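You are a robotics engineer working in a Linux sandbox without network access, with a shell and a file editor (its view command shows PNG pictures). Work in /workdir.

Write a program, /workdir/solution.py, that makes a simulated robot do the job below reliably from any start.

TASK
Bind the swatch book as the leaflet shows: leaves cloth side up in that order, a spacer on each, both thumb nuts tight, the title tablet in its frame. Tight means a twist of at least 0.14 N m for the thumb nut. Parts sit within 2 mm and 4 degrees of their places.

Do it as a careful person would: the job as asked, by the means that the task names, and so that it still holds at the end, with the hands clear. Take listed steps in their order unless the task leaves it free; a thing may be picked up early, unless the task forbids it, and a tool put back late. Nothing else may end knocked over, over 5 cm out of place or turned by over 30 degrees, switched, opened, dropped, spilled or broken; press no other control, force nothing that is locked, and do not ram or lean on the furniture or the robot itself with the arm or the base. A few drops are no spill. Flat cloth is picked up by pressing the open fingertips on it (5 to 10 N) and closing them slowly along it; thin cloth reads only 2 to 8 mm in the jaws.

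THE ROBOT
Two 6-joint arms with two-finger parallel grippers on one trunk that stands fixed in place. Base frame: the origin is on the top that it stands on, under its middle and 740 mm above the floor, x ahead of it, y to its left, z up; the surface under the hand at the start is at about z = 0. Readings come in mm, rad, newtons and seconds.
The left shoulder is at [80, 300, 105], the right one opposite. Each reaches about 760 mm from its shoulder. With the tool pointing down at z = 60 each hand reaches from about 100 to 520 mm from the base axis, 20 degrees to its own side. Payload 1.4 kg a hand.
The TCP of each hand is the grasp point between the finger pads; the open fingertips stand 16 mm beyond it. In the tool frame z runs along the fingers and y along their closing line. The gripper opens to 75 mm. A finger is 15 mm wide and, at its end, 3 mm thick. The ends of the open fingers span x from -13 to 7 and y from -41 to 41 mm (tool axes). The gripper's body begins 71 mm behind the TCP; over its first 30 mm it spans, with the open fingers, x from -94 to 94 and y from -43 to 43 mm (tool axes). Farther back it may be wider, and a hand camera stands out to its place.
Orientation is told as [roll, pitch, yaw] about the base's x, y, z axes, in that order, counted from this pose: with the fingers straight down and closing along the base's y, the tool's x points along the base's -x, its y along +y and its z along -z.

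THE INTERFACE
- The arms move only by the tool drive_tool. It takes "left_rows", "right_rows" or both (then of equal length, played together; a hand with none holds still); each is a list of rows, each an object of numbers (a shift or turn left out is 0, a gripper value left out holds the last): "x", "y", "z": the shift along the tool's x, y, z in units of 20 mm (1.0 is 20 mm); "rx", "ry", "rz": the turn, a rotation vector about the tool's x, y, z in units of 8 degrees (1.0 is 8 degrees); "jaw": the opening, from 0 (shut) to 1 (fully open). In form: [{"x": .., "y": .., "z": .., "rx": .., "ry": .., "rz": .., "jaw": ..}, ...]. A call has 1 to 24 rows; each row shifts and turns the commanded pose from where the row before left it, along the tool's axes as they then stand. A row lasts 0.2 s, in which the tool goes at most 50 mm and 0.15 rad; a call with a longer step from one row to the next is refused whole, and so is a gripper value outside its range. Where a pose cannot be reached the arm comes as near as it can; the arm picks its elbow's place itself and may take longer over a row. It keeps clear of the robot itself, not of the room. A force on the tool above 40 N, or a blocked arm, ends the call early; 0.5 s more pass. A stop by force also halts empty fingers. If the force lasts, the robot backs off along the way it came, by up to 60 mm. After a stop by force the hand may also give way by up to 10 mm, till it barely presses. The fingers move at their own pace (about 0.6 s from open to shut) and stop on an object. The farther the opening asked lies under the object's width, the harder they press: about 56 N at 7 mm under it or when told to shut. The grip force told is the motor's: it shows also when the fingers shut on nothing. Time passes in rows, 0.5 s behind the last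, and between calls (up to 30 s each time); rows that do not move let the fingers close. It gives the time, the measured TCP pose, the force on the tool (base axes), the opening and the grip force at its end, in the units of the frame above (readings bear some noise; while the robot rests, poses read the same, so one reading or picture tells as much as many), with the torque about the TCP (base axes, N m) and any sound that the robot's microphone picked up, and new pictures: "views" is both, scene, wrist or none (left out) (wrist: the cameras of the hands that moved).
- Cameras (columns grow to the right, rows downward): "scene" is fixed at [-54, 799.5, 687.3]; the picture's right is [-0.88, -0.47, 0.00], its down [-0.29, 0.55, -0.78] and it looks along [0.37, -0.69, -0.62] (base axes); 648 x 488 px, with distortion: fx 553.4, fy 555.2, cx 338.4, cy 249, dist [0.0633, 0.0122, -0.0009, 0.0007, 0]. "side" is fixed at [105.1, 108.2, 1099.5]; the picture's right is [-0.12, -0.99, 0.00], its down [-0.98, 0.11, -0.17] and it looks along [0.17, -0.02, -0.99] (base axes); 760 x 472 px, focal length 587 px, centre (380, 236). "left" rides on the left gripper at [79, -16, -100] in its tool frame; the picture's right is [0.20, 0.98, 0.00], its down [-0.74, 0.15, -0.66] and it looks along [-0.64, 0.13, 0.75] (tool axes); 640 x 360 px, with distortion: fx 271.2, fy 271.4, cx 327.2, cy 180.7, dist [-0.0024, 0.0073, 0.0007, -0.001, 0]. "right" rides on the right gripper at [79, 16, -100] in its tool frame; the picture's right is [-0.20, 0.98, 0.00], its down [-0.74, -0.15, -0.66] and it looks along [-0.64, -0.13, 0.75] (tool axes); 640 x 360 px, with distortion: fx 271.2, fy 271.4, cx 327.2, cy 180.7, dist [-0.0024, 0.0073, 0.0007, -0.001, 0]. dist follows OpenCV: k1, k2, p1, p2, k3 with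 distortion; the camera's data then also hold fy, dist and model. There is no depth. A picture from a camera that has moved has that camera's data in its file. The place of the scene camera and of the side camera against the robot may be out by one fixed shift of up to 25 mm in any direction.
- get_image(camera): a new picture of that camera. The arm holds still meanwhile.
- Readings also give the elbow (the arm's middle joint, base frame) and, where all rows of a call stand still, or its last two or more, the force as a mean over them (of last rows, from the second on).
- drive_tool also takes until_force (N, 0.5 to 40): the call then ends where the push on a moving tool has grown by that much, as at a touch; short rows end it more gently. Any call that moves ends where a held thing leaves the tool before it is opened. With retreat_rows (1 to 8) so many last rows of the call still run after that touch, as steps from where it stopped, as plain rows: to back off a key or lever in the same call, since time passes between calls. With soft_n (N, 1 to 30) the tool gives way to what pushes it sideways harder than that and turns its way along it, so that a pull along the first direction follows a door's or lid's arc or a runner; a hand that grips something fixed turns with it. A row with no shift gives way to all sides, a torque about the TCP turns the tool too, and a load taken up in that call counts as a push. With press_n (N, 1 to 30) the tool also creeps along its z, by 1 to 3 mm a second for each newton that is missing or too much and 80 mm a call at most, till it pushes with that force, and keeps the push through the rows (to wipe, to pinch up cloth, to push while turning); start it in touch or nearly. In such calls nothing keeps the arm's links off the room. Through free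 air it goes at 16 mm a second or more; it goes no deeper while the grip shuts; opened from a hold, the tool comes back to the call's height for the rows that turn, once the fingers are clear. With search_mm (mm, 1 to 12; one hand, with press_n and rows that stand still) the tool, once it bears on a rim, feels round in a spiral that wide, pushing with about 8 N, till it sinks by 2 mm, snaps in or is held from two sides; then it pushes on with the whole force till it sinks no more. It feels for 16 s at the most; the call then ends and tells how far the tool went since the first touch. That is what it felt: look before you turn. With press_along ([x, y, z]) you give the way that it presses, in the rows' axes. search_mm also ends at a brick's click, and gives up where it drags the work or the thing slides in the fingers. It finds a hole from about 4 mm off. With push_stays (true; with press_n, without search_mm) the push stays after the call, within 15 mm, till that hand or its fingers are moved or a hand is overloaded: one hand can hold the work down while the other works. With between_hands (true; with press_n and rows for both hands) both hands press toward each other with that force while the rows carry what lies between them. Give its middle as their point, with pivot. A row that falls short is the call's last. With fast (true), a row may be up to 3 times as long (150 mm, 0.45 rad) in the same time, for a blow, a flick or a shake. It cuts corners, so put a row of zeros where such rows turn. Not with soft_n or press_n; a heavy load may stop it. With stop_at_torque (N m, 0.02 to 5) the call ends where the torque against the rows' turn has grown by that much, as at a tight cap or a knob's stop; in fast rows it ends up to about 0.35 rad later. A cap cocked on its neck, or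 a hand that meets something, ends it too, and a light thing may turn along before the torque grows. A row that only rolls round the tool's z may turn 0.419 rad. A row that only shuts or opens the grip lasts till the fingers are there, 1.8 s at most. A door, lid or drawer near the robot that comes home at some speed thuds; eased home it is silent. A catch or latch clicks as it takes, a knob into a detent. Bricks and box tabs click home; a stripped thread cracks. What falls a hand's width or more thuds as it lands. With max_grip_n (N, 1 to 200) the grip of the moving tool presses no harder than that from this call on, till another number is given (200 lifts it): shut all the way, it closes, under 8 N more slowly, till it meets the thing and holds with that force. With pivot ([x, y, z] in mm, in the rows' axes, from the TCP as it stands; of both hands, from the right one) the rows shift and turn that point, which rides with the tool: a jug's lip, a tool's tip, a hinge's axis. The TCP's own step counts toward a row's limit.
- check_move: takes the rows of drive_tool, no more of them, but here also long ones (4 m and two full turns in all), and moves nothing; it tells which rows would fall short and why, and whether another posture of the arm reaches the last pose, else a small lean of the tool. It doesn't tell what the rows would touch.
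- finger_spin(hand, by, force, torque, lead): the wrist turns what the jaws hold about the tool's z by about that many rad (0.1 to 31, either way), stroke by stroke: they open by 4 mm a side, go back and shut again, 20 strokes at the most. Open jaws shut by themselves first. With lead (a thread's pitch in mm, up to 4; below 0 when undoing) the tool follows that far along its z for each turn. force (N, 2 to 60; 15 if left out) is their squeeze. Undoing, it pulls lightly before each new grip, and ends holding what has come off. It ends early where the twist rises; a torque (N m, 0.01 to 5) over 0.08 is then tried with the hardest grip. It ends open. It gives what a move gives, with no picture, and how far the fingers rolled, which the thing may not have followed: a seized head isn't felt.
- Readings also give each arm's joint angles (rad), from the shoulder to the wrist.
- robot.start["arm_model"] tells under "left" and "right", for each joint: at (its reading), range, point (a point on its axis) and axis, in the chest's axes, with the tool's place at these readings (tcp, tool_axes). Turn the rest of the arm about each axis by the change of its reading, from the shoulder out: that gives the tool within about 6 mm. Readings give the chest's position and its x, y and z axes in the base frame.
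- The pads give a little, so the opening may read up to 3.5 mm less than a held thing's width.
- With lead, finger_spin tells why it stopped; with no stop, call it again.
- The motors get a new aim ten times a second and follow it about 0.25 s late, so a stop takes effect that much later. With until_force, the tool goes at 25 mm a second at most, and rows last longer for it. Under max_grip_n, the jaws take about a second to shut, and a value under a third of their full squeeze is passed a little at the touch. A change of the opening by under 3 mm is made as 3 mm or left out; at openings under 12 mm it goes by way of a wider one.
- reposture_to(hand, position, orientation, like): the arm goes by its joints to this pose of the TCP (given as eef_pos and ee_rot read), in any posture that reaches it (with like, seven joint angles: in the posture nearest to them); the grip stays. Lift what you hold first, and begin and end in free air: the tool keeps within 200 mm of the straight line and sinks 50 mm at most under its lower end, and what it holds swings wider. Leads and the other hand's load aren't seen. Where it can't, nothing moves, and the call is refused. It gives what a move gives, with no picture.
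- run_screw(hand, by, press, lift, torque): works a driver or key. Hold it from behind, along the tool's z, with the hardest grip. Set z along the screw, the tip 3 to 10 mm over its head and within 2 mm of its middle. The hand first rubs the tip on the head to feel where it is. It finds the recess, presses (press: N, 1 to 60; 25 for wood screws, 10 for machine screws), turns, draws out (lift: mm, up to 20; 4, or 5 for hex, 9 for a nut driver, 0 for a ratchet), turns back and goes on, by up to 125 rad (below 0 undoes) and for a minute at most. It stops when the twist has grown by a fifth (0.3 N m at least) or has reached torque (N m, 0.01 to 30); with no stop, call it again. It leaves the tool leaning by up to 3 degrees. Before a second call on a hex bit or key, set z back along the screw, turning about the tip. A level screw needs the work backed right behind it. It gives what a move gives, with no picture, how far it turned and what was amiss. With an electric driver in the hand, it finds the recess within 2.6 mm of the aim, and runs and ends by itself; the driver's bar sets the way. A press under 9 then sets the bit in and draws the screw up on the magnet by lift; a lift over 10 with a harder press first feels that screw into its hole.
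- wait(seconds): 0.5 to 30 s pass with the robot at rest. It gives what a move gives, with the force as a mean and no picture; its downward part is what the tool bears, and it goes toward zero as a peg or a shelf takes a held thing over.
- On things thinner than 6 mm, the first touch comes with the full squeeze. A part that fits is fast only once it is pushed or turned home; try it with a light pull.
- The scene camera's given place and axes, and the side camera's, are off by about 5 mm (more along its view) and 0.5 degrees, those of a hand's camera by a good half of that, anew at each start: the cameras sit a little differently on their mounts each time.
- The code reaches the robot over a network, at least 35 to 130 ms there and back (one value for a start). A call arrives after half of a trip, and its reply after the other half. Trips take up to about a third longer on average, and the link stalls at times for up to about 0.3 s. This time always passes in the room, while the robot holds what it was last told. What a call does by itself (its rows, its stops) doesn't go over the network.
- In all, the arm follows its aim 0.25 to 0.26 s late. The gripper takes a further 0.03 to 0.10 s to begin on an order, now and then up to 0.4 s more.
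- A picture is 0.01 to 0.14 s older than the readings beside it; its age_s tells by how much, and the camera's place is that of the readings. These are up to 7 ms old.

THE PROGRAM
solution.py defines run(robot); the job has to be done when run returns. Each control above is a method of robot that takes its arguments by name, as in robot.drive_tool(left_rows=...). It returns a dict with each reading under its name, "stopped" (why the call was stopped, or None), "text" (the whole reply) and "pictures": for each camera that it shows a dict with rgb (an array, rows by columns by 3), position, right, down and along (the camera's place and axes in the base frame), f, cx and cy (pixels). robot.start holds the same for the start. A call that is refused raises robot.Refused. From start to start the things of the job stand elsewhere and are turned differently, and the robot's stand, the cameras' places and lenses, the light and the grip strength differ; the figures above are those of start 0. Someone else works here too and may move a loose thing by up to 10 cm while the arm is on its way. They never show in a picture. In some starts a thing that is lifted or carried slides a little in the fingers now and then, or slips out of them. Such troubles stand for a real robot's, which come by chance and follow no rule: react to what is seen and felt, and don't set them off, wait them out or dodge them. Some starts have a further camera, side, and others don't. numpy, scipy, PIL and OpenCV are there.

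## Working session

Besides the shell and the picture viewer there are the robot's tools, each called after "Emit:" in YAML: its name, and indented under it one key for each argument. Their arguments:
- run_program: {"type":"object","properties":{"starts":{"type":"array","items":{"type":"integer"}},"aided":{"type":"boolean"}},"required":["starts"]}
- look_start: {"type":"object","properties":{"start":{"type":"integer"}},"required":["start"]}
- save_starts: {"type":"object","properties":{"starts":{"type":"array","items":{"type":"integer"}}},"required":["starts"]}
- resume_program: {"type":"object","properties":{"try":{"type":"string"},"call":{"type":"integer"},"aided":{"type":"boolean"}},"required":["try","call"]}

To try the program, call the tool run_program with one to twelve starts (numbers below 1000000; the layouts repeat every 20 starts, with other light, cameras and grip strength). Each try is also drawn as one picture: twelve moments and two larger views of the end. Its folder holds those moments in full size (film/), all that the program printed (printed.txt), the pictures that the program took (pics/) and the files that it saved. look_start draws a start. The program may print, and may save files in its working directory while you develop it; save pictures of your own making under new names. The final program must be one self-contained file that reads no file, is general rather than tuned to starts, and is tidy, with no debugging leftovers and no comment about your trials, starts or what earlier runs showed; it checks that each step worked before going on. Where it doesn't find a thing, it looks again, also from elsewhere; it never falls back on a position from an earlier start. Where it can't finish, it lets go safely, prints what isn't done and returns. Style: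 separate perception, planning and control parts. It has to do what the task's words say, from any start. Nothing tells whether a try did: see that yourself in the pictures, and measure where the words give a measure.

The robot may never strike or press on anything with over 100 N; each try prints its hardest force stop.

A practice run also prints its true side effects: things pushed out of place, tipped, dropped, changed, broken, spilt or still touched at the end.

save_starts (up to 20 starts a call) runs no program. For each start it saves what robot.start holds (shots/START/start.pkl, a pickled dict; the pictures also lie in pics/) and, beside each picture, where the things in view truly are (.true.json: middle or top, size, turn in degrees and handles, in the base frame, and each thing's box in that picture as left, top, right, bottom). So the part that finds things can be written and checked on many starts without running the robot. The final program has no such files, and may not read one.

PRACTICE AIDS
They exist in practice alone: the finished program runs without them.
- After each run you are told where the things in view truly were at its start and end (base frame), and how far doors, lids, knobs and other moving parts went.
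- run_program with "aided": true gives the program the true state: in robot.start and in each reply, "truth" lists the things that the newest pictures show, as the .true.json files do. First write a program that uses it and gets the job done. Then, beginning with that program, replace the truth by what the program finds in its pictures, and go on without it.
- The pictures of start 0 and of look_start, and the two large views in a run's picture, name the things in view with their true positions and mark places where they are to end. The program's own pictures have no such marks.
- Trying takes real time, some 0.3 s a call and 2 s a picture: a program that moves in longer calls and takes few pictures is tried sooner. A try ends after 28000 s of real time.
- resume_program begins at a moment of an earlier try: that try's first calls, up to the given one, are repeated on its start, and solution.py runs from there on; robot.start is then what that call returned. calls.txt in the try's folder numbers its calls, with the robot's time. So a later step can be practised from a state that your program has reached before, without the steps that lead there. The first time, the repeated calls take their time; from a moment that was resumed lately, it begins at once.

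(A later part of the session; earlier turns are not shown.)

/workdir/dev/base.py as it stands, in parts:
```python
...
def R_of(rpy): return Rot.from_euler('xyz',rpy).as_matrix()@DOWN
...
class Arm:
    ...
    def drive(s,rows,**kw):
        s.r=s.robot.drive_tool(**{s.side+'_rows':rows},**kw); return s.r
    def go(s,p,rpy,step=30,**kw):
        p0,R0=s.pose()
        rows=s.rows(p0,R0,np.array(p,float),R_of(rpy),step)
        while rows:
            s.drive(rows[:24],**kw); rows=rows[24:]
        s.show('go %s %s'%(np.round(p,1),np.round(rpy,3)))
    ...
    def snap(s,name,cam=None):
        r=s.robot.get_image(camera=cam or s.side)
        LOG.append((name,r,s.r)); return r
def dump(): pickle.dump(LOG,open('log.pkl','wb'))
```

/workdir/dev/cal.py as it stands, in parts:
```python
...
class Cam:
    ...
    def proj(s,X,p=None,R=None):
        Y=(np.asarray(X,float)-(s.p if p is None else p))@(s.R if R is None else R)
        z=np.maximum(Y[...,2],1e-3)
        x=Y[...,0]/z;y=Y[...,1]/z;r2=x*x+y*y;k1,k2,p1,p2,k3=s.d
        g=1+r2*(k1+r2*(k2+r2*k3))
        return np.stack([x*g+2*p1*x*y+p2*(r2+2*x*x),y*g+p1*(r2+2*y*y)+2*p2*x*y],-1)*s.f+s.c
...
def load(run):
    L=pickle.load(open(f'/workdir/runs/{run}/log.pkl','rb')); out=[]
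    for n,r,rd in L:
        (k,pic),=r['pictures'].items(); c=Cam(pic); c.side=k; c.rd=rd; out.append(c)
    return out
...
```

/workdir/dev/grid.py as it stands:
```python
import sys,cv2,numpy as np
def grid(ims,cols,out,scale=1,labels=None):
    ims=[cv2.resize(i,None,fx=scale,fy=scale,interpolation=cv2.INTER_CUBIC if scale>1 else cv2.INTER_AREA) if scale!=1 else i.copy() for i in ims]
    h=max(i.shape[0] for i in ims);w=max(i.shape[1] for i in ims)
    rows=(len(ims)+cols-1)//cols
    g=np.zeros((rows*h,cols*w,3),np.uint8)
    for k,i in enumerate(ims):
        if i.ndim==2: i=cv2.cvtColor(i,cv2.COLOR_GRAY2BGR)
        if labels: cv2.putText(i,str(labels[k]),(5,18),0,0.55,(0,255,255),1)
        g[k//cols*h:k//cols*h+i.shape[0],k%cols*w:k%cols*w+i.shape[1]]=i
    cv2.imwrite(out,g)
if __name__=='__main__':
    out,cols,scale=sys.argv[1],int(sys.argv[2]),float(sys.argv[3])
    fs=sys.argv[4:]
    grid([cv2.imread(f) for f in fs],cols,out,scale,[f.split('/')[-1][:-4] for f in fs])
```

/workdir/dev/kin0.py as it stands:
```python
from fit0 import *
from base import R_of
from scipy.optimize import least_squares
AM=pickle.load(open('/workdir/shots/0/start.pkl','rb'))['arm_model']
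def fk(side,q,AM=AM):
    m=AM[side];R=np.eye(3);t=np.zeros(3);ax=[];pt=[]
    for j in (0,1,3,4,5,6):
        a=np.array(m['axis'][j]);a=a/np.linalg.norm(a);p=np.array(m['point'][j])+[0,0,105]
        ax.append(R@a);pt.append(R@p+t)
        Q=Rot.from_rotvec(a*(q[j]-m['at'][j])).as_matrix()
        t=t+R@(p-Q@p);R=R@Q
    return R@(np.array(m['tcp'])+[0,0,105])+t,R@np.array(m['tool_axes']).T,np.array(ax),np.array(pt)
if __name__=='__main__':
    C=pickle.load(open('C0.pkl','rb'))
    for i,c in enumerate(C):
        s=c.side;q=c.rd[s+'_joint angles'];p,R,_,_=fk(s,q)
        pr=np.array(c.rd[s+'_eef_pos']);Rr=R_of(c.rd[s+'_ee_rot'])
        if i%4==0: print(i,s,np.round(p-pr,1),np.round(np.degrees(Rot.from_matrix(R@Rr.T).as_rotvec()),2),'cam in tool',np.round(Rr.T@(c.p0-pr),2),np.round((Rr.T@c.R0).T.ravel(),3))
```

```bash
cd /workdir/dev; python3 -c "import matplotlib; print(matplotlib.__version__)"; cat > t3.py <<'E'
import pickle,numpy as np
np.set_printoptions(linewidth=200,suppress=True)
rec=pickle.load(open('/workdir/runs/005_start0/log.pkl','rb'))
qc=np.array([r[0] for r in rec]);q=np.array([r[1]['left_joint angles'] for r in rec])[:,[0,1,3,4,5,6]]
q0=qc[0]-0.002
for i in list(range(0,48))+list(range(48,72)): print(i,np.round((qc[i]-q0)*1000).astype(int),np.round((q[i]-q0)*1000).astype(int),rec[i][1]['left_contact_force'])
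E
python3 t3.py
```

```text
0 [2 2 2 2 2 2] [1 2 0 4 2 3] [-2.6, 0.9, 0.0]
1 [4 4 4 4 4 4] [ 3  6 -4  9  3  5] [-0.8, 1.7, -0.5]
2 [6 6 6 6 6 6] [ 7  6 -4 12 10  9] [-3.1, 2.0, -1.0]
3 [8 8 8 8 8 8] [10  6  5 12 14 10] [-5.0, 6.0, -2.4]
4 [10 10 10 10 10 10] [10  9  3 16 12 12] [-3.6, 3.3, -0.6]
5 [12 12 12 12 12 12] [14 11  5 18 12 14] [1.2, -1.5, 1.9]
6 [14 14 14 14 14 14] [15 13  5 18 12 15] [0.4, 0.6, 0.3]
7 [16 16 16 16 16 16] [15 16  5 25 16 17] [-0.7, 0.2, -0.2]
8 [18 18 18 18 18 18] [15 18  8 26 16 17] [-4.5, 4.0, -2.6]
9 [20 20 20 20 20 20] [17 16 10 25 16 19] [1.2, 0.6, 0.7]
10 [22 22 22 22 22 22] [24 21 10 28 26 26] [0.6, 0.1, 0.4]
11 [24 24 24 24 24 24] [24 23 15 30 26 26] [2.4, -1.6, 1.8]
12 [22 22 22 22 22 22] [22 25 10 35 26 26] [-1.5, 0.7, -0.6]
13 [20 20 20 20 20 20] [22 25 10 28 24 26] [-0.6, 0.2, -0.6]
14 [18 18 18 18 18 18] [21 23  8 28 22 24] [1.8, -2.2, 0.3]
15 [16 16 16 16 16 16] [22 25  7 30 22 24] [-2.5, 2.4, -0.4]
16 [14 14 14 14 14 14] [19 21  5 23 21 21] [-4.7, 2.5, -1.3]
17 [12 12 12 12 12 12] [17 20  1 25 19 21] [0.2, -1.1, -0.5]
18 [10 10 10 10 10 10] [15 16  1 21 17 14] [-3.8, 3.3, -2.4]
19 [8 8 8 8 8 8] [15 14  1 19 17 10] [-2.2, 1.4, -0.5]
20 [6 6 6 6 6 6] [15 11  1 12 14 10] [-0.3, -1.4, 0.6]
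21 [4 4 4 4 4 4] [14 11 -2 14 14  9] [4.5, -3.5, 0.0]
22 [2 2 2 2 2 2] [ 8  7 -5 12 10  5] [-5.6, 4.4, -2.9]
23 [0 0 0 0 0 0] [ 10   7 -14  14  12   5] [-0.7, 0.4, -0.8]
24 [-2 -2 -2 -2 -2 -2] [  3   7 -14  11   3   0] [-5.6, 3.3, -3.0]
25 [-4 -4 -4 -4 -4 -4] [  1   6 -16   7   3  -2] [4.1, -4.5, 1.9]
26 [-6 -6 -6 -6 -6 -6] [  1   6 -18   5   3  -2] [-0.5, 0.7, -2.0]
27 [-8 -8 -8 -8 -8 -8] [ -2   0 -16  -2   0  -7] [2.5, -4.4, 0.7]
28 [-10 -10 -10 -10 -10 -10] [  0   0 -23   2   0  -7] [3.7, -4.2, 0.7]
29 [-12 -12 -12 -12 -12 -12] [ -7  -5 -23  -2  -4 -12] [1.0, -1.6, 0.1]
30 [-14 -14 -14 -14 -14 -14] [ -7  -5 -25   0  -4 -12] [0.7, -0.5, -2.5]
31 [-16 -16 -16 -16 -16 -16] [-11  -8 -26  -7  -7 -12] [0.2, -0.8, -0.4]
32 [-18 -18 -18 -18 -18 -18] [-16 -15 -28 -10 -12 -16] [3.4, -3.1, 0.9]
33 [-20 -20 -20 -20 -20 -20] [-16 -14 -33  -7 -12 -16] [-2.1, 0.4, -0.9]
34 [-22 -22 -22 -22 -22 -22] [-16 -14 -39  -7 -12 -16] [-0.9, 0.4, -0.2]
35 [-24 -24 -24 -24 -24 -24] [-18 -14 -40  -8 -12 -16] [-3.2, 0.6, -1.1]
36 [-22 -22 -22 -22 -22 -22] [-18 -14 -39 -10 -12 -16] [0.3, -0.5, 0.2]
37 [-20 -20 -20 -20 -20 -20] [-16 -12 -35  -7 -12 -16] [5.2, -4.0, 2.0]
38 [-18 -18 -18 -18 -18 -18] [-16 -14 -28 -10 -14 -16] [0.1, 1.2, 0.5]
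39 [-16 -16 -16 -16 -16 -16] [-14 -14 -25  -8 -12 -16] [0.3, 0.3, 1.6]
40 [-14 -14 -14 -14 -14 -14] [-14 -12 -23  -8 -11 -14] [-4.6, 3.5, -2.2]
41 [-12 -12 -12 -12 -12 -12] [-13 -10 -21  -7 -11 -14] [-1.9, 1.9, -1.3]
42 [-10 -10 -10 -10 -10 -10] [-11 -10 -19  -5 -11 -11] [0.1, 0.8, 0.1]
43 [-8 -8 -8 -8 -8 -8] [-11  -8 -18  -5 -11 -11] [0.9, 0.3, 0.5]
44 [-6 -6 -6 -6 -6 -6] [ -6  -1 -18   2  -7  -7] [3.0, -1.3, 1.3]
45 [-4 -4 -4 -4 -4 -4] [  0  -1 -14   2   2  -2] [-0.2, 0.4, -0.5]
46 [-2 -2 -2 -2 -2 -2] [  1  -1 -11   2   0   0] [4.0, -2.0, 0.8]
47 [0 0 0 0 0 0] [  3  -1 -11   5   2   0] [2.0, 0.2, 0.9]
48 [30  0  0  0  0  0] [33  2 -9  5  0  3] [-1.8, 2.1, 0.7]
49 [30  0  0  0  0  0] [33  2 -9  5  0  3] [-0.1, 1.3, -0.3]
50 [0 0 0 0 0 0] [  5   6 -12   7   0   2] [1.1, -1.2, 2.1]
51 [0 0 0 0 0 0] [  5   6 -12   7   0   2] [0.8, -0.1, 0.4]
52 [-30   0   0   0   0   0] [-27   7 -14   9   0   2] [0.1, -0.4, 0.7]
53 [-30   0   0   0   0   0] [-25   6 -14   7   0   2] [0.8, -1.5, -0.9]
54 [0 0 0 0 0 0] [ -2   6 -12   7   0   0] [-0.4, 2.0, -0.1]
55 [0 0 0 0 0 0] [ -4   6 -12   7   0   0] [0.3, -0.4, 0.3]
56 [ 0 30  0  0  0  0] [  1  30 -12  11   3   3] [0.0, 0.0, 0.4]
57 [ 0 30  0  0  0  0] [  3  30 -12  11   3   5] [0.3, -0.2, 1.0]
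58 [0 0 0 0 0 0] [  3  14 -16  11   5   3] [4.9, -4.6, 0.9]
59 [0 0 0 0 0 0] [  3  14 -16  12   5   5] [0.7, -0.8, 0.3]
60 [  0 -30   0   0   0   0] [  3 -15 -14   9   3   3] [-2.6, 2.6, -2.2]
61 [  0 -30   0   0   0   0] [  1 -15 -12   9   3   3] [0.6, 0.0, 0.0]
62 [0 0 0 0 0 0] [  1   0 -11   7   3   2] [-0.6, -0.4, 1.4]
63 [0 0 0 0 0 0] [ 3  0 -7  7  3  3] [-1.3, 0.2, 1.8]
64 [ 0  0 30  0  0  0] [ 5  0 21  7  7  3] [0.6, 0.2, 1.5]
65 [ 0  0 30  0  0  0] [ 5  0 21  7  7  3] [0.1, 0.3, -0.3]
66 [0 0 0 0 0 0] [ 1  2 -7  9  5  3] [-6.0, 4.7, -1.3]
67 [0 0 0 0 0 0] [  3   2 -11   9   5   3] [-1.9, 0.1, -0.4]
68 [  0   0 -30   0   0   0] [  3   4 -40  12   5   3] [-2.6, 2.9, -2.6]
69 [  0   0 -30   0   0   0] [  3   4 -40  12   5   3] [-0.9, 0.8, 0.5]
70 [0 0 0 0 0 0] [  5   4 -16  12   7   3] [0.4, -0.3, 0.5]
71 [0 0 0 0 0 0] [  5   4 -16  12   7   3] [0.8, 0.2, 0.1]Traceback (most recent call last):
  File "<string>", line 1, in <module>
    import matplotlib; print(matplotlib.__version__)
    ^^^^^^^^^^^^^^^^^
ModuleNotFoundError: No module named 'matplotlib'
```

```bash
cd /workdir/dev; cat > t3.py <<'E'
import pickle,numpy as np
from kin0 import *
np.set_printoptions(linewidth=200,suppress=True)
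rec=pickle.load(open('/workdir/runs/005_start0/log.pkl','rb'))
def F(q): return fk('left',np.insert(q,2,0))
def ik(p,R,q):
    q=q.copy()
    for _ in range(6):
        p1,R1,ax,pt=F(q);J=np.vstack([np.cross(ax,p1-pt).T,ax.T]);q+=np.linalg.solve(J,np.r_[p-p1,Rot.from_matrix(R@R1.T).as_rotvec()])
    return q
q0=rec[0][0]-0.002
for i in list(range(0,48,2))+list(range(48,116)):
    qc,r=rec[i];p=np.array(r['left_eef_pos']);R=R_of(r['left_ee_rot']);pc,Rc,_,_=F(qc)
    print(i,np.round((qc-q0)*1000).astype(int),np.round((ik(p,R,qc)-qc)*1000,1),np.round(p-pc,1),np.round(Rot.from_matrix(R@Rc.T).as_rotvec()*1000).astype(int),r['left_contact_force'],round(r['t']-rec[i-1][1]['t'],1))
E
python3 t3.py
```

```text
0 [2 2 2 2 2 2] [-1.   0.8 -2.   1.3 -0.1  1. ] [0.3 0.1 0.2] [0 0 2] [-2.6, 0.9, 0.0] -126.1
2 [6 6 6 6 6 6] [-0.6 -0.7 -9.6  5.7  2.8  3.4] [ 1.2 -0.3  2.6] [-1 -5  4] [-3.1, 2.0, -1.0] 0.8
4 [10 10 10 10 10 10] [-0.2  0.5 -7.8  6.8  3.2  2. ] [0.7 0.2 1.9] [ 2 -3  2] [-3.6, 3.3, -0.6] 0.7
6 [14 14 14 14 14 14] [  1.3  -1.7 -10.7   4.8   0.1   1.6] [ 1.  -1.5  3. ] [-5 -6  0] [0.4, 0.6, 0.3] 0.8
8 [18 18 18 18 18 18] [-3.  -1.1 -9.1  7.6 -1.7 -0.2] [0.9 0.1 2.5] [-3 -1  3] [-4.5, 4.0, -2.6] 0.8
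10 [22 22 22 22 22 22] [  2.7   0.7 -12.2   5.7   3.6   4. ] [ 1.2 -1.6  2.7] [-1 -7  1] [0.6, 0.1, 0.4] 0.8
12 [22 22 22 22 22 22] [  1.1   3.3 -12.2  13.1   4.1   2.8] [0.3 0.1 2.3] [6 0 1] [-1.5, 0.7, -0.6] 0.8
14 [18 18 18 18 18 18] [ 2.3  5.8 -8.8 10.1  4.2  5.6] [-0.3  0.   0.7] [8 2 3] [1.8, -2.2, 0.3] 0.8
16 [14 14 14 14 14 14] [ 3.5  5.9 -8.1  8.6  4.9  6.2] [-0.4 -0.3  0.5] [8 1 3] [-4.7, 2.5, -1.3] 0.8
18 [10 10 10 10 10 10] [ 6.1  4.7 -8.1 11.1  7.9  3.5] [-0.8 -0.2  1. ] [11  0 -3] [-3.8, 3.3, -2.4] 0.8
20 [6 6 6 6 6 6] [ 9.7  5.6 -4.4  6.6  9.1  4.9] [-1.4 -1.1 -0.2] [12  0 -5] [-0.3, -1.4, 0.6] 0.8
22 [2 2 2 2 2 2] [ 7.   4.4 -5.5  8.3  9.6  4. ] [-0.9 -0.3  0.4] [12 -1 -3] [-5.6, 4.4, -2.9] 0.9
24 [-2 -2 -2 -2 -2 -2] [  5.1  11.  -14.3  14.6   4.6   2.1] [-0.5 -0.9  0.3] [11  6 -3] [-5.6, 3.3, -3.0] 0.9
26 [-6 -6 -6 -6 -6 -6] [  7.8  11.7 -11.4  11.6   9.2   2.7] [-0.6 -1.  -0.5] [15  3 -5] [-0.5, 0.7, -2.0] 0.8
28 [-10 -10 -10 -10 -10 -10] [  9.8  10.8 -13.   12.3   9.2   2.9] [-0.8 -1.7  0.2] [13  2 -7] [3.7, -4.2, 0.7] 0.8
30 [-14 -14 -14 -14 -14 -14] [  7.7   9.1 -13.1  14.8  10.8   3.1] [-0.7 -0.6  0.8] [15  1 -4] [0.7, -0.5, -2.5] 0.8
32 [-18 -18 -18 -18 -18 -18] [ 3.3  3.3 -9.4  7.   5.7  3.5] [ 0.3 -0.7  1.5] [ 5 -3  1] [3.4, -3.1, 0.9] 0.8
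34 [-22 -22 -22 -22 -22 -22] [  6.6   8.  -16.1  15.3  10.5   6. ] [-0.1 -0.8  1.8] [12 -1  0] [-0.9, 0.4, -0.2] 0.8
36 [-22 -22 -22 -22 -22 -22] [  5.3   7.8 -17.4  11.9   9.5   6.9] [ 0.9 -1.3  2.1] [ 8 -4  2] [0.3, -0.5, 0.2] 0.8
38 [-18 -18 -18 -18 -18 -18] [ 1.6  3.2 -9.9  6.4  4.   0.8] [ 0.8 -0.6  1.6] [ 3 -3  0] [0.1, 1.2, 0.5] 0.8
40 [-14 -14 -14 -14 -14 -14] [-0.8  2.4 -8.9  6.   1.9 -1. ] [ 1.  -0.1  1.5] [ 1 -2  0] [-4.6, 3.5, -2.2] 0.9
42 [-10 -10 -10 -10 -10 -10] [ 0.5 -0.2 -9.1  5.9 -0.5 -1. ] [ 0.6 -0.8  2.3] [-3 -2 -1] [0.1, 0.8, 0.1] 0.8
44 [-6 -6 -6 -6 -6 -6] [ -0.1   5.  -12.7   8.3  -2.3   0.1] [ 0.7 -1.1  1.4] [-1  2  0] [3.0, -1.3, 1.3] 0.8
46 [-2 -2 -2 -2 -2 -2] [ 4.3  0.7 -7.5  3.3  2.8  1.3] [ 0.3 -1.6  1.6] [ 0 -4 -3] [4.0, -2.0, 0.8] 0.8
48 [30  0  0  0  0  0] [ 3.4  0.8 -8.8  5.   0.6  3.4] [ 0.1 -1.6  1.9] [-2 -3  0] [-1.8, 2.1, 0.7] 0.8
49 [30  0  0  0  0  0] [  3.4   3.1 -10.8   7.5   0.8   4.4] [-0.  -1.5  1.7] [ 0 -1  1] [-0.1, 1.3, -0.3] 0.8
50 [0 0 0 0 0 0] [  5.6   4.8 -13.3   7.6   0.1   2.6] [ 0.  -2.6  1.7] [-1 -1 -3] [1.1, -1.2, 2.1] 0.8
51 [0 0 0 0 0 0] [  6.    4.8 -13.2   7.6   0.1   3. ] [-0.1 -2.7  1.7] [-1 -1 -3] [0.8, -0.1, 0.4] 0.8
52 [-30   0   0   0   0   0] [  4.1   7.  -14.8   9.2  -0.5   2.1] [ 0.4 -2.2  1.4] [ 0  1 -2] [0.1, -0.4, 0.7] 0.8
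53 [-30   0   0   0   0   0] [  4.5   7.  -14.8   9.1  -0.5   0.4] [ 0.4 -2.3  1.4] [ 0  1 -4] [0.8, -1.5, -0.9] 0.8
54 [0 0 0 0 0 0] [ -2.3   6.3 -12.6   8.2   0.2  -0.4] [ 1.4 -0.2  1.1] [1 1 2] [-0.4, 2.0, -0.1] 0.8
55 [0 0 0 0 0 0] [ -2.9   5.4 -11.9   7.8  -0.5  -0.9] [ 1.4 -0.1  1.2] [0 1 2] [0.3, -0.4, 0.3] 0.8
56 [ 0 30  0  0  0  0] [  1.5   0.7 -13.3   9.9   3.3   3.6] [ 0.8 -0.8  3.1] [ 1 -4  2] [0.0, 0.0, 0.4] 0.8
57 [ 0 30  0  0  0  0] [  1.9   0.6 -13.6  10.3   3.3   4. ] [ 0.7 -0.9  3.2] [ 1 -4  2] [0.3, -0.2, 1.0] 0.8
58 [0 0 0 0 0 0] [  2.8  14.  -16.6  12.7   5.    4.8] [ 0.6 -0.9 -0.1] [10  4  2] [4.9, -4.6, 0.9] 0.8
59 [0 0 0 0 0 0] [  3.2  14.1 -15.8  11.9   5.    5.2] [ 0.5 -1.  -0.3] [10  4  2] [0.7, -0.8, 0.3] 0.8
60 [  0 -30   0   0   0   0] [  3.2  15.1 -16.   11.4   3.1   3.2] [ 0.6 -1.3 -0.6] [9 6 0] [-2.6, 2.6, -2.2] 0.8
61 [  0 -30   0   0   0   0] [  1.8  15.  -15.8  11.3   3.1   3.9] [ 0.8 -0.9 -0.6] [9 6 2] [0.6, 0.0, 0.0] 0.9
62 [0 0 0 0 0 0] [  1.7  -1.1 -10.2   6.1   2.6   1.7] [ 0.8 -1.   2.9] [-2 -6  0] [-0.6, -0.4, 1.4] 0.8
63 [0 0 0 0 0 0] [ 2.7  0.5 -9.9  8.4  2.9  2.7] [ 0.1 -0.8  2.4] [ 1 -3  0] [-1.3, 0.2, 1.8] 0.8
64 [ 0  0 30  0  0  0] [ 5.1 -0.2 -8.4  7.   7.6  4.3] [ 0.2 -0.8  2.4] [ 5 -6 -1] [0.6, 0.2, 1.5] 0.8
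65 [ 0  0 30  0  0  0] [ 4.2 -1.1 -7.5  5.7  6.2  3.4] [ 0.3 -0.8  2.4] [ 3 -6 -1] [0.1, 0.3, -0.3] 0.8
66 [0 0 0 0 0 0] [ 1.4  2.2 -7.6  8.4  4.6  3.4] [0.  0.2 1.4] [ 5 -1  2] [-6.0, 4.7, -1.3] 0.9
67 [0 0 0 0 0 0] [ 3.5  2.5 -9.5  8.6  5.9  3.4] [ 0.1 -0.5  1.8] [ 5 -3  0] [-1.9, 0.1, -0.4] 0.8
68 [  0   0 -30   0   0   0] [  3.3   3.8 -11.9  13.5   4.9   3.4] [-0.4 -0.2  2. ] [7 1 0] [-2.6, 2.9, -2.6] 0.8
69 [  0   0 -30   0   0   0] [  3.6   4.1 -12.6  14.    4.9   3.6] [-0.4 -0.3  2.1] [7 1 0] [-0.9, 0.8, 0.5] 0.8
70 [0 0 0 0 0 0] [  5.5   4.3 -16.   13.1   8.7   3.4] [ 0.5 -1.1  2.9] [ 7 -5 -2] [0.4, -0.3, 0.5] 0.8
71 [0 0 0 0 0 0] [  4.8   3.  -15.   12.1   7.2   2.7] [ 0.5 -1.1  3. ] [ 5 -5 -2] [0.8, 0.2, 0.1] 0.8
72 [ 0  0  0 30  0  0] [  5.8   2.6 -10.9   6.7   7.7   3. ] [ 0.6 -1.4  2.1] [ 5 -6 -3] [3.3, -2.2, 0.6] 0.8
73 [ 0  0  0 30  0  0] [  5.2   3.  -10.6   6.    7.7   2.4] [ 0.8 -1.3  1.9] [ 5 -6 -3] [1.1, -0.9, 1.0] 0.8
74 [0 0 0 0 0 0] [  2.6   3.7 -14.9  17.8   5.5   1.6] [-0.3  0.2  2.9] [ 8  1 -1] [4.5, -3.8, 0.9] 0.8
75 [0 0 0 0 0 0] [  4.4   3.5 -14.1  15.    6.1   3.3] [-0.3 -0.5  2.7] [ 7 -1 -1] [0.5, -0.6, 1.0] 0.8
76 [  0   0   0 -30   0   0] [  2.4   2.6 -10.7  12.    6.   -1.6] [0.2 0.2 2.1] [ 7 -1 -4] [-1.0, -0.4, -0.3] 0.8
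77 [  0   0   0 -30   0   0] [  2.4   2.5 -11.1  12.4   6.   -1.6] [0.2 0.2 2.2] [ 7 -1 -4] [-0.3, -0.2, 0.0] 0.8
78 [0 0 0 0 0 0] [  2.7   5.  -10.5   7.    5.9  -1.3] [ 0.9 -0.7  1.2] [ 5 -3 -4] [-4.4, 3.5, -2.0] 0.8
79 [0 0 0 0 0 0] [  3.    5.3 -10.8   7.1   5.9  -1.1] [ 0.9 -0.8  1.2] [ 5 -3 -4] [-1.7, 1.2, -0.8] 0.9
80 [ 0  0  0  0 30  0] [ 1.6  3.8 -8.8  6.7  3.5 -1.9] [ 0.7 -0.4  1.1] [ 4 -1 -3] [-1.2, 1.7, -0.9] 0.8
81 [ 0  0  0  0 30  0] [ 1.1  3.8 -9.2  8.6  2.2 -2.3] [ 0.4 -0.2  1.2] [ 4  1 -3] [-1.0, -0.6, 0.0] 0.8
82 [0 0 0 0 0 0] [  1.    5.4 -13.3  14.4   5.5  -1. ] [0.4 0.4 1.9] [ 8  1 -2] [-1.3, 0.8, -0.9] 0.8
83 [0 0 0 0 0 0] [  0.6   5.5 -13.4  14.5   5.5  -1.4] [0.5 0.5 1.9] [ 8  1 -2] [-1.7, 0.9, -0.9] 0.8
84 [  0   0   0   0 -30   0] [ 4.5  4.4 -7.   5.9  9.1  1.4] [ 0.3 -0.3  0.6] [ 9 -3 -3] [0.1, 0.9, 0.2] 0.8
85 [  0   0   0   0 -30   0] [ 2.8  4.1 -7.   6.2  9.1  0.7] [0.6 0.2 0.7] [ 9 -3 -2] [1.4, -1.0, 0.0] 0.8
86 [0 0 0 0 0 0] [ -0.3   4.2 -11.   11.   -1.7  -0.4] [ 0.  -0.3  1.4] [1 4 0] [2.5, -3.1, 0.6] 0.9
87 [0 0 0 0 0 0] [  4.    4.2 -10.1   8.5   2.4   2. ] [-0.2 -1.2  1.3] [ 3  0 -2] [-0.3, 0.0, -0.5] 0.8
88 [ 0  0  0  0  0 30] [  2.4   5.2 -12.   10.1   1.8  -4.7] [ 0.5 -0.9  1.4] [ 4  1 -7] [1.0, 0.2, 1.4] 0.8
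89 [ 0  0  0  0  0 30] [  2.4   5.2 -12.   10.1   1.8  -4.7] [ 0.5 -0.9  1.4] [ 4  1 -7] [1.0, -0.2, 0.4] 0.8
90 [0 0 0 0 0 0] [ -0.6   4.5 -12.5  11.3   1.7   1.4] [0.6 0.  1.8] [3 1 2] [4.3, -3.5, 1.1] 1.0
91 [0 0 0 0 0 0] [  1.5   4.1 -11.3  10.4   1.7  -0.5] [ 0.2 -0.5  1.6] [ 3  1 -2] [-0.9, 0.5, 0.6] 0.9
92 [  0   0   0   0   0 -30] [  1.6   4.4 -12.   10.9   1.7   5.6] [ 0.  -0.6  1.7] [3 1 4] [-1.0, 0.5, -0.1] 0.7
93 [  0   0   0   0   0 -30] [  1.6   4.4 -12.   10.9   1.7   7.6] [-0.1 -0.6  1.7] [3 1 6] [0.1, 1.1, -0.4] 0.8
94 [0 0 0 0 0 0] [  1.3   3.  -10.2   9.7   2.4   0.3] [ 0.2 -0.3  1.7] [ 3  0 -1] [1.1, -0.1, 1.0] 0.8
95 [0 0 0 0 0 0] [  1.2   3.4 -10.8  10.6   1.7  -1.9] [ 0.2 -0.3  1.7] [ 3  1 -3] [1.1, 0.1, 0.1] 0.9
96 [ 2 -2 10  2 -8  5] [ 3.8  1.3 -5.7  5.1  6.7  2.3] [ 0.1 -0.4  1.2] [ 5 -4 -2] [2.2, -0.3, 2.4] 0.8
97 [ 20  14 -11 -19  -9   1] [ 2.6 -3.1 -4.5 10.2  6.5  2.6] [-0.8  0.9  2.4] [ 7 -2  0] [-2.1, 1.3, -0.6] 0.8
98 [-35  -3 -19 -11  -8  -5] [ 5.7  9.1 -5.3  6.6  4.5  1.7] [-0.9 -0.8 -1.4] [10  5 -4] [-0.5, -1.0, -2.9] 0.8
99 [  6  16  -2  20 -10   5] [ -0.5  -3.2 -11.2   1.6   5.2  -4.7] [ 2.9 -1.   3.6] [ -5 -13  -4] [6.0, -2.2, 3.1] 0.8
100 [ 14   1 -11 -14  -7   3] [ -0.3  11.3 -15.1  14.7   4.   -1. ] [0.8 0.4 0.4] [10  5 -1] [-2.7, 4.1, -2.2] 0.8
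101 [-15  -3  -2   8   3   5] [  4.3  12.6 -18.5   7.9   0.    1.8] [ 1.3 -3.   0.5] [ 1  2 -3] [3.9, -5.0, 1.5] 0.8
102 [-10  -2  12  22 -19  23] [  3.1  11.  -18.4   7.3  10.6   5.6] [ 2.6 -1.4  1.2] [ 8 -7  2] [1.4, -0.8, 0.0] 0.8
103 [20 12  4 -5 22 29] [ 2.9 -4.  -8.7  7.9  2.   5.5] [-0.2 -0.9  3.5] [-2 -5  3] [0.3, 0.1, 1.5] 0.8
104 [ 27  20   5 -18   0  10] [  0.9   2.9 -13.7  13.9   7.9   6. ] [0.7 0.5 2.8] [ 8 -3  5] [4.5, -4.8, 1.1] 0.8
105 [-19   6   6  10 -18 -10] [  8.6  12.6 -15.4   8.6  12.1   6.2] [ 0.8 -1.9  0.2] [13 -3 -3] [2.7, -2.4, 0.9] 0.8
106 [ -7 -18  26  -7   5  -4] [  4.3  11.1 -20.5  14.4   6.2   3.5] [ 1.1 -1.6  1.8] [ 8  0 -1] [2.2, -1.5, 0.3] 0.8
107 [ 24  20  10 -33   1  10] [ 4.6 -4.1 -5.1  8.1  8.3  1. ] [-0.3  0.1  2.9] [ 5 -6 -4] [-1.6, 1.0, 0.1] 0.8
108 [ 15  -9  27 -20 -10  14] [ 4.3  8.  -8.7  4.8  3.1  0.3] [ 0.3 -1.4 -0.3] [ 5  1 -4] [1.4, -1.7, 0.3] 0.8
109 [  1  30   3  -9  -6 -16] [ 3.7 -5.7  2.6  1.2  1.   6.8] [-1.5 -0.3  1.3] [ 0 -2  3] [-2.8, 1.7, -0.7] 0.9
110 [-19   9   9  19 -11  25] [ 2.7  5.6 -4.3 -0.5  2.7 -2.7] [ 0.8 -1.1 -0.7] [ 3 -1 -6] [3.3, -3.2, 1.8] 0.8
111 [ -4  24  -6 -11   4  15] [-1.7 -3.  -3.4  9.1  2.6  1.5] [-0.4  1.6  2.1] [4 0 3] [-0.3, 0.9, -1.1] 0.8
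112 [  2  -9 -20 -21   8  15] [-1.9  1.4 -0.   6.6  5.2 -0.2] [-0.3  2.2 -0.1] [9 3 2] [2.9, -2.4, 1.9] 0.8
113 [ -2 -16  13 -19 -11   9] [ 3.8 -0.9 -1.6  2.7  9.5  1.2] [0.1 0.3 1. ] [ 7 -6 -2] [4.3, -2.2, 0.3] 0.8
114 [-34   6  -9   2  -1   3] [ 4.  -5.4  3.3 -0.7  6.6 -0.8] [-0.5  0.1  1.1] [ 3 -6 -5] [-4.2, 3.0, -2.5] 0.8
115 [ 10 -11  21  11  13  17] [ -0.8   7.6 -10.2   4.9   2.2  -2.8] [ 1.6 -0.5  0.2] [ 3  0 -2] [-2.5, 2.5, -1.4] 0.8
```

```bash
cd /workdir; cat dev/base.py > solution.py; cat >> solution.py <<'E'
def run(robot):
    L=Arm(robot,'left');R=Arm(robot,'right')
    def g(A,p,rpy):
        A.go(p,rpy); A.snap('a')
    nuts=[t['centre'] for t in robot.start['truth'] if t['name']=='thumb nut']
    print([t for t in robot.start['truth'] if t['name']=='thumb nut'])
    n=[c for c in nuts if c[2]<12.5][0]
    if n[1]>0:
        L.go([260,220,90],[0,0,-1.0])
        g(L,[n[0],n[1]-10,45],[0,0,-1.57]);g(L,[n[0],n[1]-30,45],[0,-0.6,-1.57]);g(L,[n[0]+20,n[1],45],[0,-0.3,0])
        L.go([300,300,120],[0,0,0])
        for j in (1,.8,.6,.4,.2,0):
            L.drive([dict(jaw=j)]*2);L.snap('jaw')
        L.drive([dict(jaw=1)]*2)
        L.go([330,40,120],[0,0,0])
        R.r=L.r
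        g(R,[260,-60,110],[0,-0.7,1.3])
        L.r=R.r
        L.go([330,60,120],[0,0,-1.57]);R.r=L.r;R.snap('a')
    elif n[0]>500:
        g(R,[520,n[1],70],[0,-0.4,0]);g(R,[560,n[1],45],[0,-0.5,0])
        R.go([300,-300,120],[0,0,0])
        for j in (1,.8,.6,.4,.2,0):
            R.drive([dict(jaw=j)]*2);R.snap('jaw')
    else:
        R.go([260,-220,90],[0,0,1.0])
        g(R,[n[0],n[1]+10,45],[0,0,1.57]);g(R,[n[0],n[1]+30,45],[0,-0.6,1.57]);g(R,[n[0]+20,n[1],45],[0,-0.3,0])
    dump()
E
```

```text
(no output)
```

Emit:
run_program:
  starts: [3,10,12]
  aided: true

```text
start 3: the program ran to its end; ended at 12 s after 17 calls; force stops 0; side effects: none; picture: runs/006_start3/film.png
truly, at the start (base frame, mm): red swatch leaf middle [410.0, -265.0, 17.0], turned 0.0 degrees; card spacer middle [255.0, 420.0, 16.0], turned -90.0 degrees; yellow swatch leaf middle [410.0, 255.0, 17.0], turned 0.0 degrees; card spacer middle [255.0, 310.0, 16.0], turned -90.0 degrees; green swatch leaf middle [410.0, -355.0, 17.0], turned 0.0 degrees; card spacer middle [255.0, 200.0, 16.0], turned -90.0 degrees; blue swatch leaf middle [410.0, 435.0, 17.0], turned 0.0 degrees; card spacer middle [255.0, -230.0, 16.0], turned -90.0 degrees; purple swatch leaf middle [410.0, 345.0, 17.0], turned 0.0 degrees; card spacer middle [255.0, -340.0, 16.0], turned -90.0 degrees; front cover middle [412.0, -175.0, 18.0], turned 0.0 degrees; title tablet middle [455.0, 120.0, 17.0], turned -90.0 degrees; thumb nut middle [467.0, 192.0, 13.0], turned -56.0 degrees; thumb nut middle [562.0, -287.0, 7.0], turned -133.0 degrees; binding board middle [370.0, 40.0, 7.0], turned -90.0 degrees; back cover middle [330.0, 38.0, 28.0], turned -90.0 degrees
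truly, at the end (base frame, mm): red swatch leaf middle [410.0, -265.0, 17.0], turned 0.0 degrees; card spacer middle [255.0, 420.0, 16.0], turned -90.0 degrees; yellow swatch leaf middle [410.0, 255.0, 17.0], turned 0.0 degrees; card spacer middle [255.0, 310.0, 16.0], turned -90.0 degrees; green swatch leaf middle [410.0, -355.0, 17.0], turned 0.0 degrees; card spacer middle [255.0, 200.0, 16.0], turned -90.0 degrees; blue swatch leaf middle [410.0, 435.0, 17.0], turned 0.0 degrees; card spacer middle [255.0, -230.0, 16.0], turned -90.0 degrees; purple swatch leaf middle [410.0, 345.0, 17.0], turned 0.0 degrees; card spacer middle [255.0, -340.0, 16.0], turned -90.0 degrees; front cover middle [412.0, -175.0, 18.0], turned 0.0 degrees; title tablet middle [455.0, 120.0, 17.0], turned -90.0 degrees; thumb nut middle [467.0, 192.0, 13.0], turned -56.0 degrees; thumb nut middle [562.0, -287.0, 7.0], turned -133.0 degrees; binding board middle [370.0, 40.0, 7.0], turned -90.0 degrees; back cover middle [330.0, 38.0, 28.0], turned -90.0 degrees
[{'name': 'thumb nut', 'centre': [467.0, 192.0, 13.0], 'size': [22.0, 22.0, 14.0], 'yaw': -56.0, 'tilt': 0, 'foot_top_z': [6.0, 20.0]}, {'name': 'thumb nut', 'centre': [562.0, -287.0, 7.0], 'size': [22.0, 22.0, 14.0], 'yaw': -133.0, 'tilt': 180, 'foot_top_z': [0.0, 14.0]}]
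go [ 520. -287.   70.] [ 0.  -0.4  0. ] | t 1.6 [519.4, -286.9, 73.0] [-0.002, -0.403, 0.0] F [-7.3, 0.3, -0.6] T [0.05, 0.05, -0.03] w 75.0 0.0 q [0.03, 0.534, 0.0, 1.361, 0.843, 1.583, 0.028] None
go [ 560. -287.   45.] [ 0.  -0.5  0. ] | t 2.7 [560.1, -287.2, 43.4] [0.002, -0.499, -0.002] F [9.2, 0.4, 0.0] T [0.05, 0.13, -0.01] w 75.0 0.1 q [0.028, 0.63, 0.0, 1.351, 0.661, 1.583, 0.026] None
go [ 300 -300  120] [0 0 0] | t 5.4 [302.3, -299.8, 119.6] [-0.002, -0.001, 0.005] F [2.0, -0.1, 1.2] T [0.02, -0.02, 0.03] w 75.0 0.0 q [0.003, 0.051, 0.0, 1.794, 1.293, 1.573, -0.002] None

start 10: the program ran to its end; ended at 10 s after 7 calls; force stops 0; side effects: none; picture: runs/006_start10/film.png
truly, at the start (base frame, mm): red swatch leaf middle [410.0, -265.0, 17.0], turned 0.0 degrees; card spacer middle [255.0, 420.0, 16.0], turned -90.0 degrees; yellow swatch leaf middle [410.0, 255.0, 17.0], turned 0.0 degrees; card spacer middle [255.0, 310.0, 16.0], turned -90.0 degrees; green swatch leaf middle [410.0, -355.0, 17.0], turned 0.0 degrees; card spacer middle [255.0, 200.0, 16.0], turned -90.0 degrees; blue swatch leaf middle [410.0, 435.0, 17.0], turned 0.0 degrees; card spacer middle [255.0, -230.0, 16.0], turned -90.0 degrees; purple swatch leaf middle [410.0, 345.0, 17.0], turned 0.0 degrees; card spacer middle [255.0, -340.0, 16.0], turned -90.0 degrees; front cover middle [412.0, -175.0, 18.0], turned 0.0 degrees; title tablet middle [455.0, 120.0, 17.0], turned -90.0 degrees; thumb nut middle [197.0, -131.0, 8.0], turned 89.0 degrees; thumb nut middle [360.0, 198.0, 13.0], turned -102.0 degrees; binding board middle [370.0, 40.0, 7.0], turned -90.0 degrees; back cover middle [330.0, 38.0, 28.0], turned -90.0 degrees
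truly, at the end (base frame, mm): red swatch leaf middle [410.0, -265.0, 17.0], turned 0.0 degrees; card spacer middle [255.0, 420.0, 16.0], turned -90.0 degrees; yellow swatch leaf middle [410.0, 255.0, 17.0], turned 0.0 degrees; card spacer middle [255.0, 310.0, 16.0], turned -90.0 degrees; green swatch leaf middle [410.0, -355.0, 17.0], turned 0.0 degrees; card spacer middle [255.0, 200.0, 16.0], turned -90.0 degrees; blue swatch leaf middle [410.0, 435.0, 17.0], turned 0.0 degrees; card spacer middle [255.0, -230.0, 16.0], turned -90.0 degrees; purple swatch leaf middle [410.0, 345.0, 17.0], turned 0.0 degrees; card spacer middle [255.0, -340.0, 16.0], turned -90.0 degrees; front cover middle [412.0, -175.0, 18.0], turned 0.0 degrees; title tablet middle [455.0, 120.0, 17.0], turned -90.0 degrees; thumb nut middle [197.0, -131.0, 8.0], turned 89.0 degrees; thumb nut middle [360.0, 198.0, 13.0], turned -102.0 degrees; back cover middle [330.0, 38.0, 28.0], turned -90.0 degrees; binding board middle [370.0, 40.0, 7.0], turned -90.0 degrees
[{'name': 'thumb nut', 'centre': [197.0, -131.0, 8.0], 'size': [22.0, 22.0, 14.0], 'yaw': 89.0, 'tilt': 4, 'foot_top_z': [0.0, 15.0]}, {'name': 'thumb nut', 'centre': [360.0, 198.0, 13.0], 'size': [22.0, 22.0, 14.0], 'yaw': -102.0, 'tilt': 0, 'foot_top_z': [6.0, 20.0]}]
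go [ 260 -220   90] [0. 0. 1.] | t 2.4 [260.4, -220.3, 90.8] [0.003, 0.0, 0.991] F [3.9, 0.3, 0.8] T [-0.03, 0.04, 0.0] w 75.1 0.0 q [0.476, -0.059, 0.0, 2.021, 1.183, 1.567, -0.515] None
go [ 197. -121.   45.] [0.   0.   1.57] | t 4.2 [195.7, -120.2, 44.2] [-0.002, -0.005, 1.574] F [3.8, 4.1, 0.8] T [-0.06, 0.01, -0.07] w 75.1 0.0 q [1.025, 0.01, 0.0, 2.142, 0.986, 1.569, -0.55] None
go [ 197. -101.   45.] [ 0.   -0.6   1.57] | t 6.0 [197.6, -102.0, 45.2] [-0.003, -0.592, 1.574] F [2.7, 5.1, 1.9] T [-0.07, 0.06, -0.11] w 75.1 0.1 q [0.803, -0.368, 0.0, 2.489, 0.569, 1.173, -0.679] None
go [ 217. -131.   45.] [ 0.  -0.3  0. ] | t 9.6 [215.5, -131.0, 43.7] [0.007, -0.296, 0.007] F [-2.2, -2.5, -0.9] T [0.04, 0.01, 0.05] w 75.1 0.0 q [0.845, -0.197, 0.0, 2.314, 0.817, 1.785, 0.815] None

start 12: the program ran to its end; ended at 29 s after 26 calls; force stops 0; side effects: none; picture: runs/006_start12/film.png
truly, at the start (base frame, mm): red swatch leaf middle [410.0, -265.0, 17.0], turned 0.0 degrees; card spacer middle [255.0, 420.0, 16.0], turned -90.0 degrees; yellow swatch leaf middle [410.0, 255.0, 17.0], turned 0.0 degrees; card spacer middle [255.0, 310.0, 16.0], turned -90.0 degrees; green swatch leaf middle [410.0, -355.0, 17.0], turned 0.0 degrees; card spacer middle [255.0, 200.0, 16.0], turned -90.0 degrees; blue swatch leaf middle [410.0, 435.0, 17.0], turned 0.0 degrees; card spacer middle [255.0, -230.0, 16.0], turned -90.0 degrees; purple swatch leaf middle [410.0, 345.0, 17.0], turned 0.0 degrees; card spacer middle [255.0, -340.0, 16.0], turned -90.0 degrees; front cover middle [412.0, -175.0, 18.0], turned 0.0 degrees; title tablet middle [455.0, 120.0, 17.0], turned -90.0 degrees; thumb nut middle [193.0, 126.0, 11.0], turned -93.0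 degrees; thumb nut middle [435.0, -17.0, 13.0], turned -152.0 degrees; binding board middle [370.0, 40.0, 7.0], turned -90.0 degrees; back cover middle [330.0, 38.0, 28.0], turned -90.0 degrees
truly, at the end (base frame, mm): red swatch leaf middle [410.0, -265.0, 17.0], turned 0.0 degrees; card spacer middle [255.0, 420.0, 16.0], turned -90.0 degrees; yellow swatch leaf middle [410.0, 255.0, 17.0], turned 0.0 degrees; card spacer middle [255.0, 310.0, 16.0], turned -90.0 degrees; green swatch leaf middle [410.0, -355.0, 17.0], turned 0.0 degrees; card spacer middle [255.0, 200.0, 16.0], turned -90.0 degrees; blue swatch leaf middle [410.0, 435.0, 17.0], turned 0.0 degrees; card spacer middle [255.0, -230.0, 16.0], turned -90.0 degrees; purple swatch leaf middle [410.0, 345.0, 17.0], turned 0.0 degrees; card spacer middle [255.0, -340.0, 16.0], turned -90.0 degrees; front cover middle [412.0, -175.0, 18.0], turned 0.0 degrees; title tablet middle [455.0, 120.0, 17.0], turned -90.0 degrees; thumb nut middle [193.0, 126.0, 11.0], turned -93.0 degrees; thumb nut middle [435.0, -17.0, 13.0], turned -152.0 degrees; back cover middle [330.0, 38.0, 28.0], turned -90.0 degrees; binding board middle [370.0, 40.0, 7.0], turned -90.0 degrees
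[{'name': 'thumb nut', 'centre': [193.0, 126.0, 11.0], 'size': [22.0, 22.0, 14.0], 'yaw': -93.0, 'tilt': 90, 'foot_top_z': [-3.0, 24.0]}, {'name': 'thumb nut', 'centre': [435.0, -17.0, 13.0], 'size': [22.0, 22.0, 14.0], 'yaw': -152.0, 'tilt': 0, 'foot_top_z': [6.0, 20.0]}]
go [260 220  90] [ 0.  0. -1.] | t 2.4 [261.1, 220.9, 89.8] [-0.002, 0.005, -1.0] F [4.3, -1.5, 1.4] T [-0.05, 0.04, 0.02] w 75.0 0.1 q [0.476, -0.056, 0.0, 2.021, 1.183, 1.573, -0.522] None
go [193. 116.  45.] [ 0.    0.   -1.57] | t 4.1 [190.1, 115.5, 45.6] [0.002, -0.007, -1.564] F [-1.5, 5.5, -1.9] T [-0.03, 0.03, 0.05] w 75.0 0.2 q [1.051, 0.01, 0.0, 2.133, 0.99, 1.569, -0.513] None
go [193.  96.  45.] [ 0.   -0.6  -1.57] | t 5.7 [194.4, 95.4, 44.7] [0.005, -0.594, -1.576] F [1.0, -3.0, 0.8] T [0.07, 0.02, 0.01] w 75.0 0.0 q [0.836, -0.363, 0.0, 2.491, 0.548, 1.189, -0.646] None
go [213. 126.  45.] [ 0.  -0.3  0. ] | t 9.1 [212.5, 125.4, 44.3] [-0.002, -0.295, -0.007] F [0.3, -2.2, -1.3] T [-0.04, -0.05, -0.05] w 75.0 0.0 q [0.873, -0.182, 0.0, 2.299, 0.829, 1.792, 0.843] None
go [300 300 120] [0 0 0] | t 11.2 [299.4, 301.9, 118.3] [0.0, -0.005, 0.002] F [-5.6, -1.0, -3.6] T [0.08, -0.06, 0.02] w 75.0 0.2 q [-0.007, 0.038, 0.0, 1.813, 1.286, 1.571, -0.005] None
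go [330  40 120] [0 0 0] | t 22.1 [329.0, 38.3, 122.8] [-0.005, 0.004, -0.005] F [-7.6, 6.9, -4.3] T [-0.11, -0.02, -0.05] w 75.0 0.0 q [0.693, 0.55, 0.0, 1.133, 1.459, 1.564, 0.689] None
go [260 -60 110] [ 0.  -0.7  1.3] | t 25.3 [260.3, -60.8, 110.0] [0.005, -0.694, 1.295] F [-2.3, -2.7, -0.6] T [-0.05, 0.04, -0.01] w 75.0 0.1 q [0.75, -0.248, 0.0, 2.197, 0.574, 1.229, -0.436] None
go [330  60 120] [ 0.    0.   -1.57] | t 28.7 [331.4, 61.7, 118.6] [-0.005, 0.009, -1.56] F [3.1, -3.3, 1.0] T [-0.02, 0.04, 0.02] w 75.0 0.1 q [0.805, 0.483, 0.0, 1.25, 1.419, 1.573, -0.756] None
```

```bash
cd /workdir/dev; cat > t4.py <<'E'
from cal import *
A=load('006_start3');B=load('006_start10');D=load('006_start12')
def crop(c,X,s=60):
    u,v=c.proj(np.array(X,float)).astype(int);im=cv2.copyMakeBorder(c.rgb[...,::-1],s,s,s,s,0)[v:v+2*s,u:u+2*s][::-1,::-1]
    return cv2.resize(np.clip(im*1.5,0,255).astype(np.uint8),None,fx=3.5,fy=3.5,interpolation=cv2.INTER_CUBIC)
ims=[crop(c,[562,-287,7]) for c in A[:2]]+[crop(c,[197,-131,7]) for c in B[:3]]+[crop(c,[193,126,11]) for c in D[:3]]
grid(ims,4,'/workdir/v/a.png')
g=lambda c:(255*(c.rgb[::-1,::-1,::-1]/255.)**0.6).astype(np.uint8)
grid([g(c) for c in (D[-2],D[-1],D[3],D[5],D[7],D[8])],2,'/workdir/v/b.png',1.3)
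E
python3 t4.py
```

```text
(no output)
```

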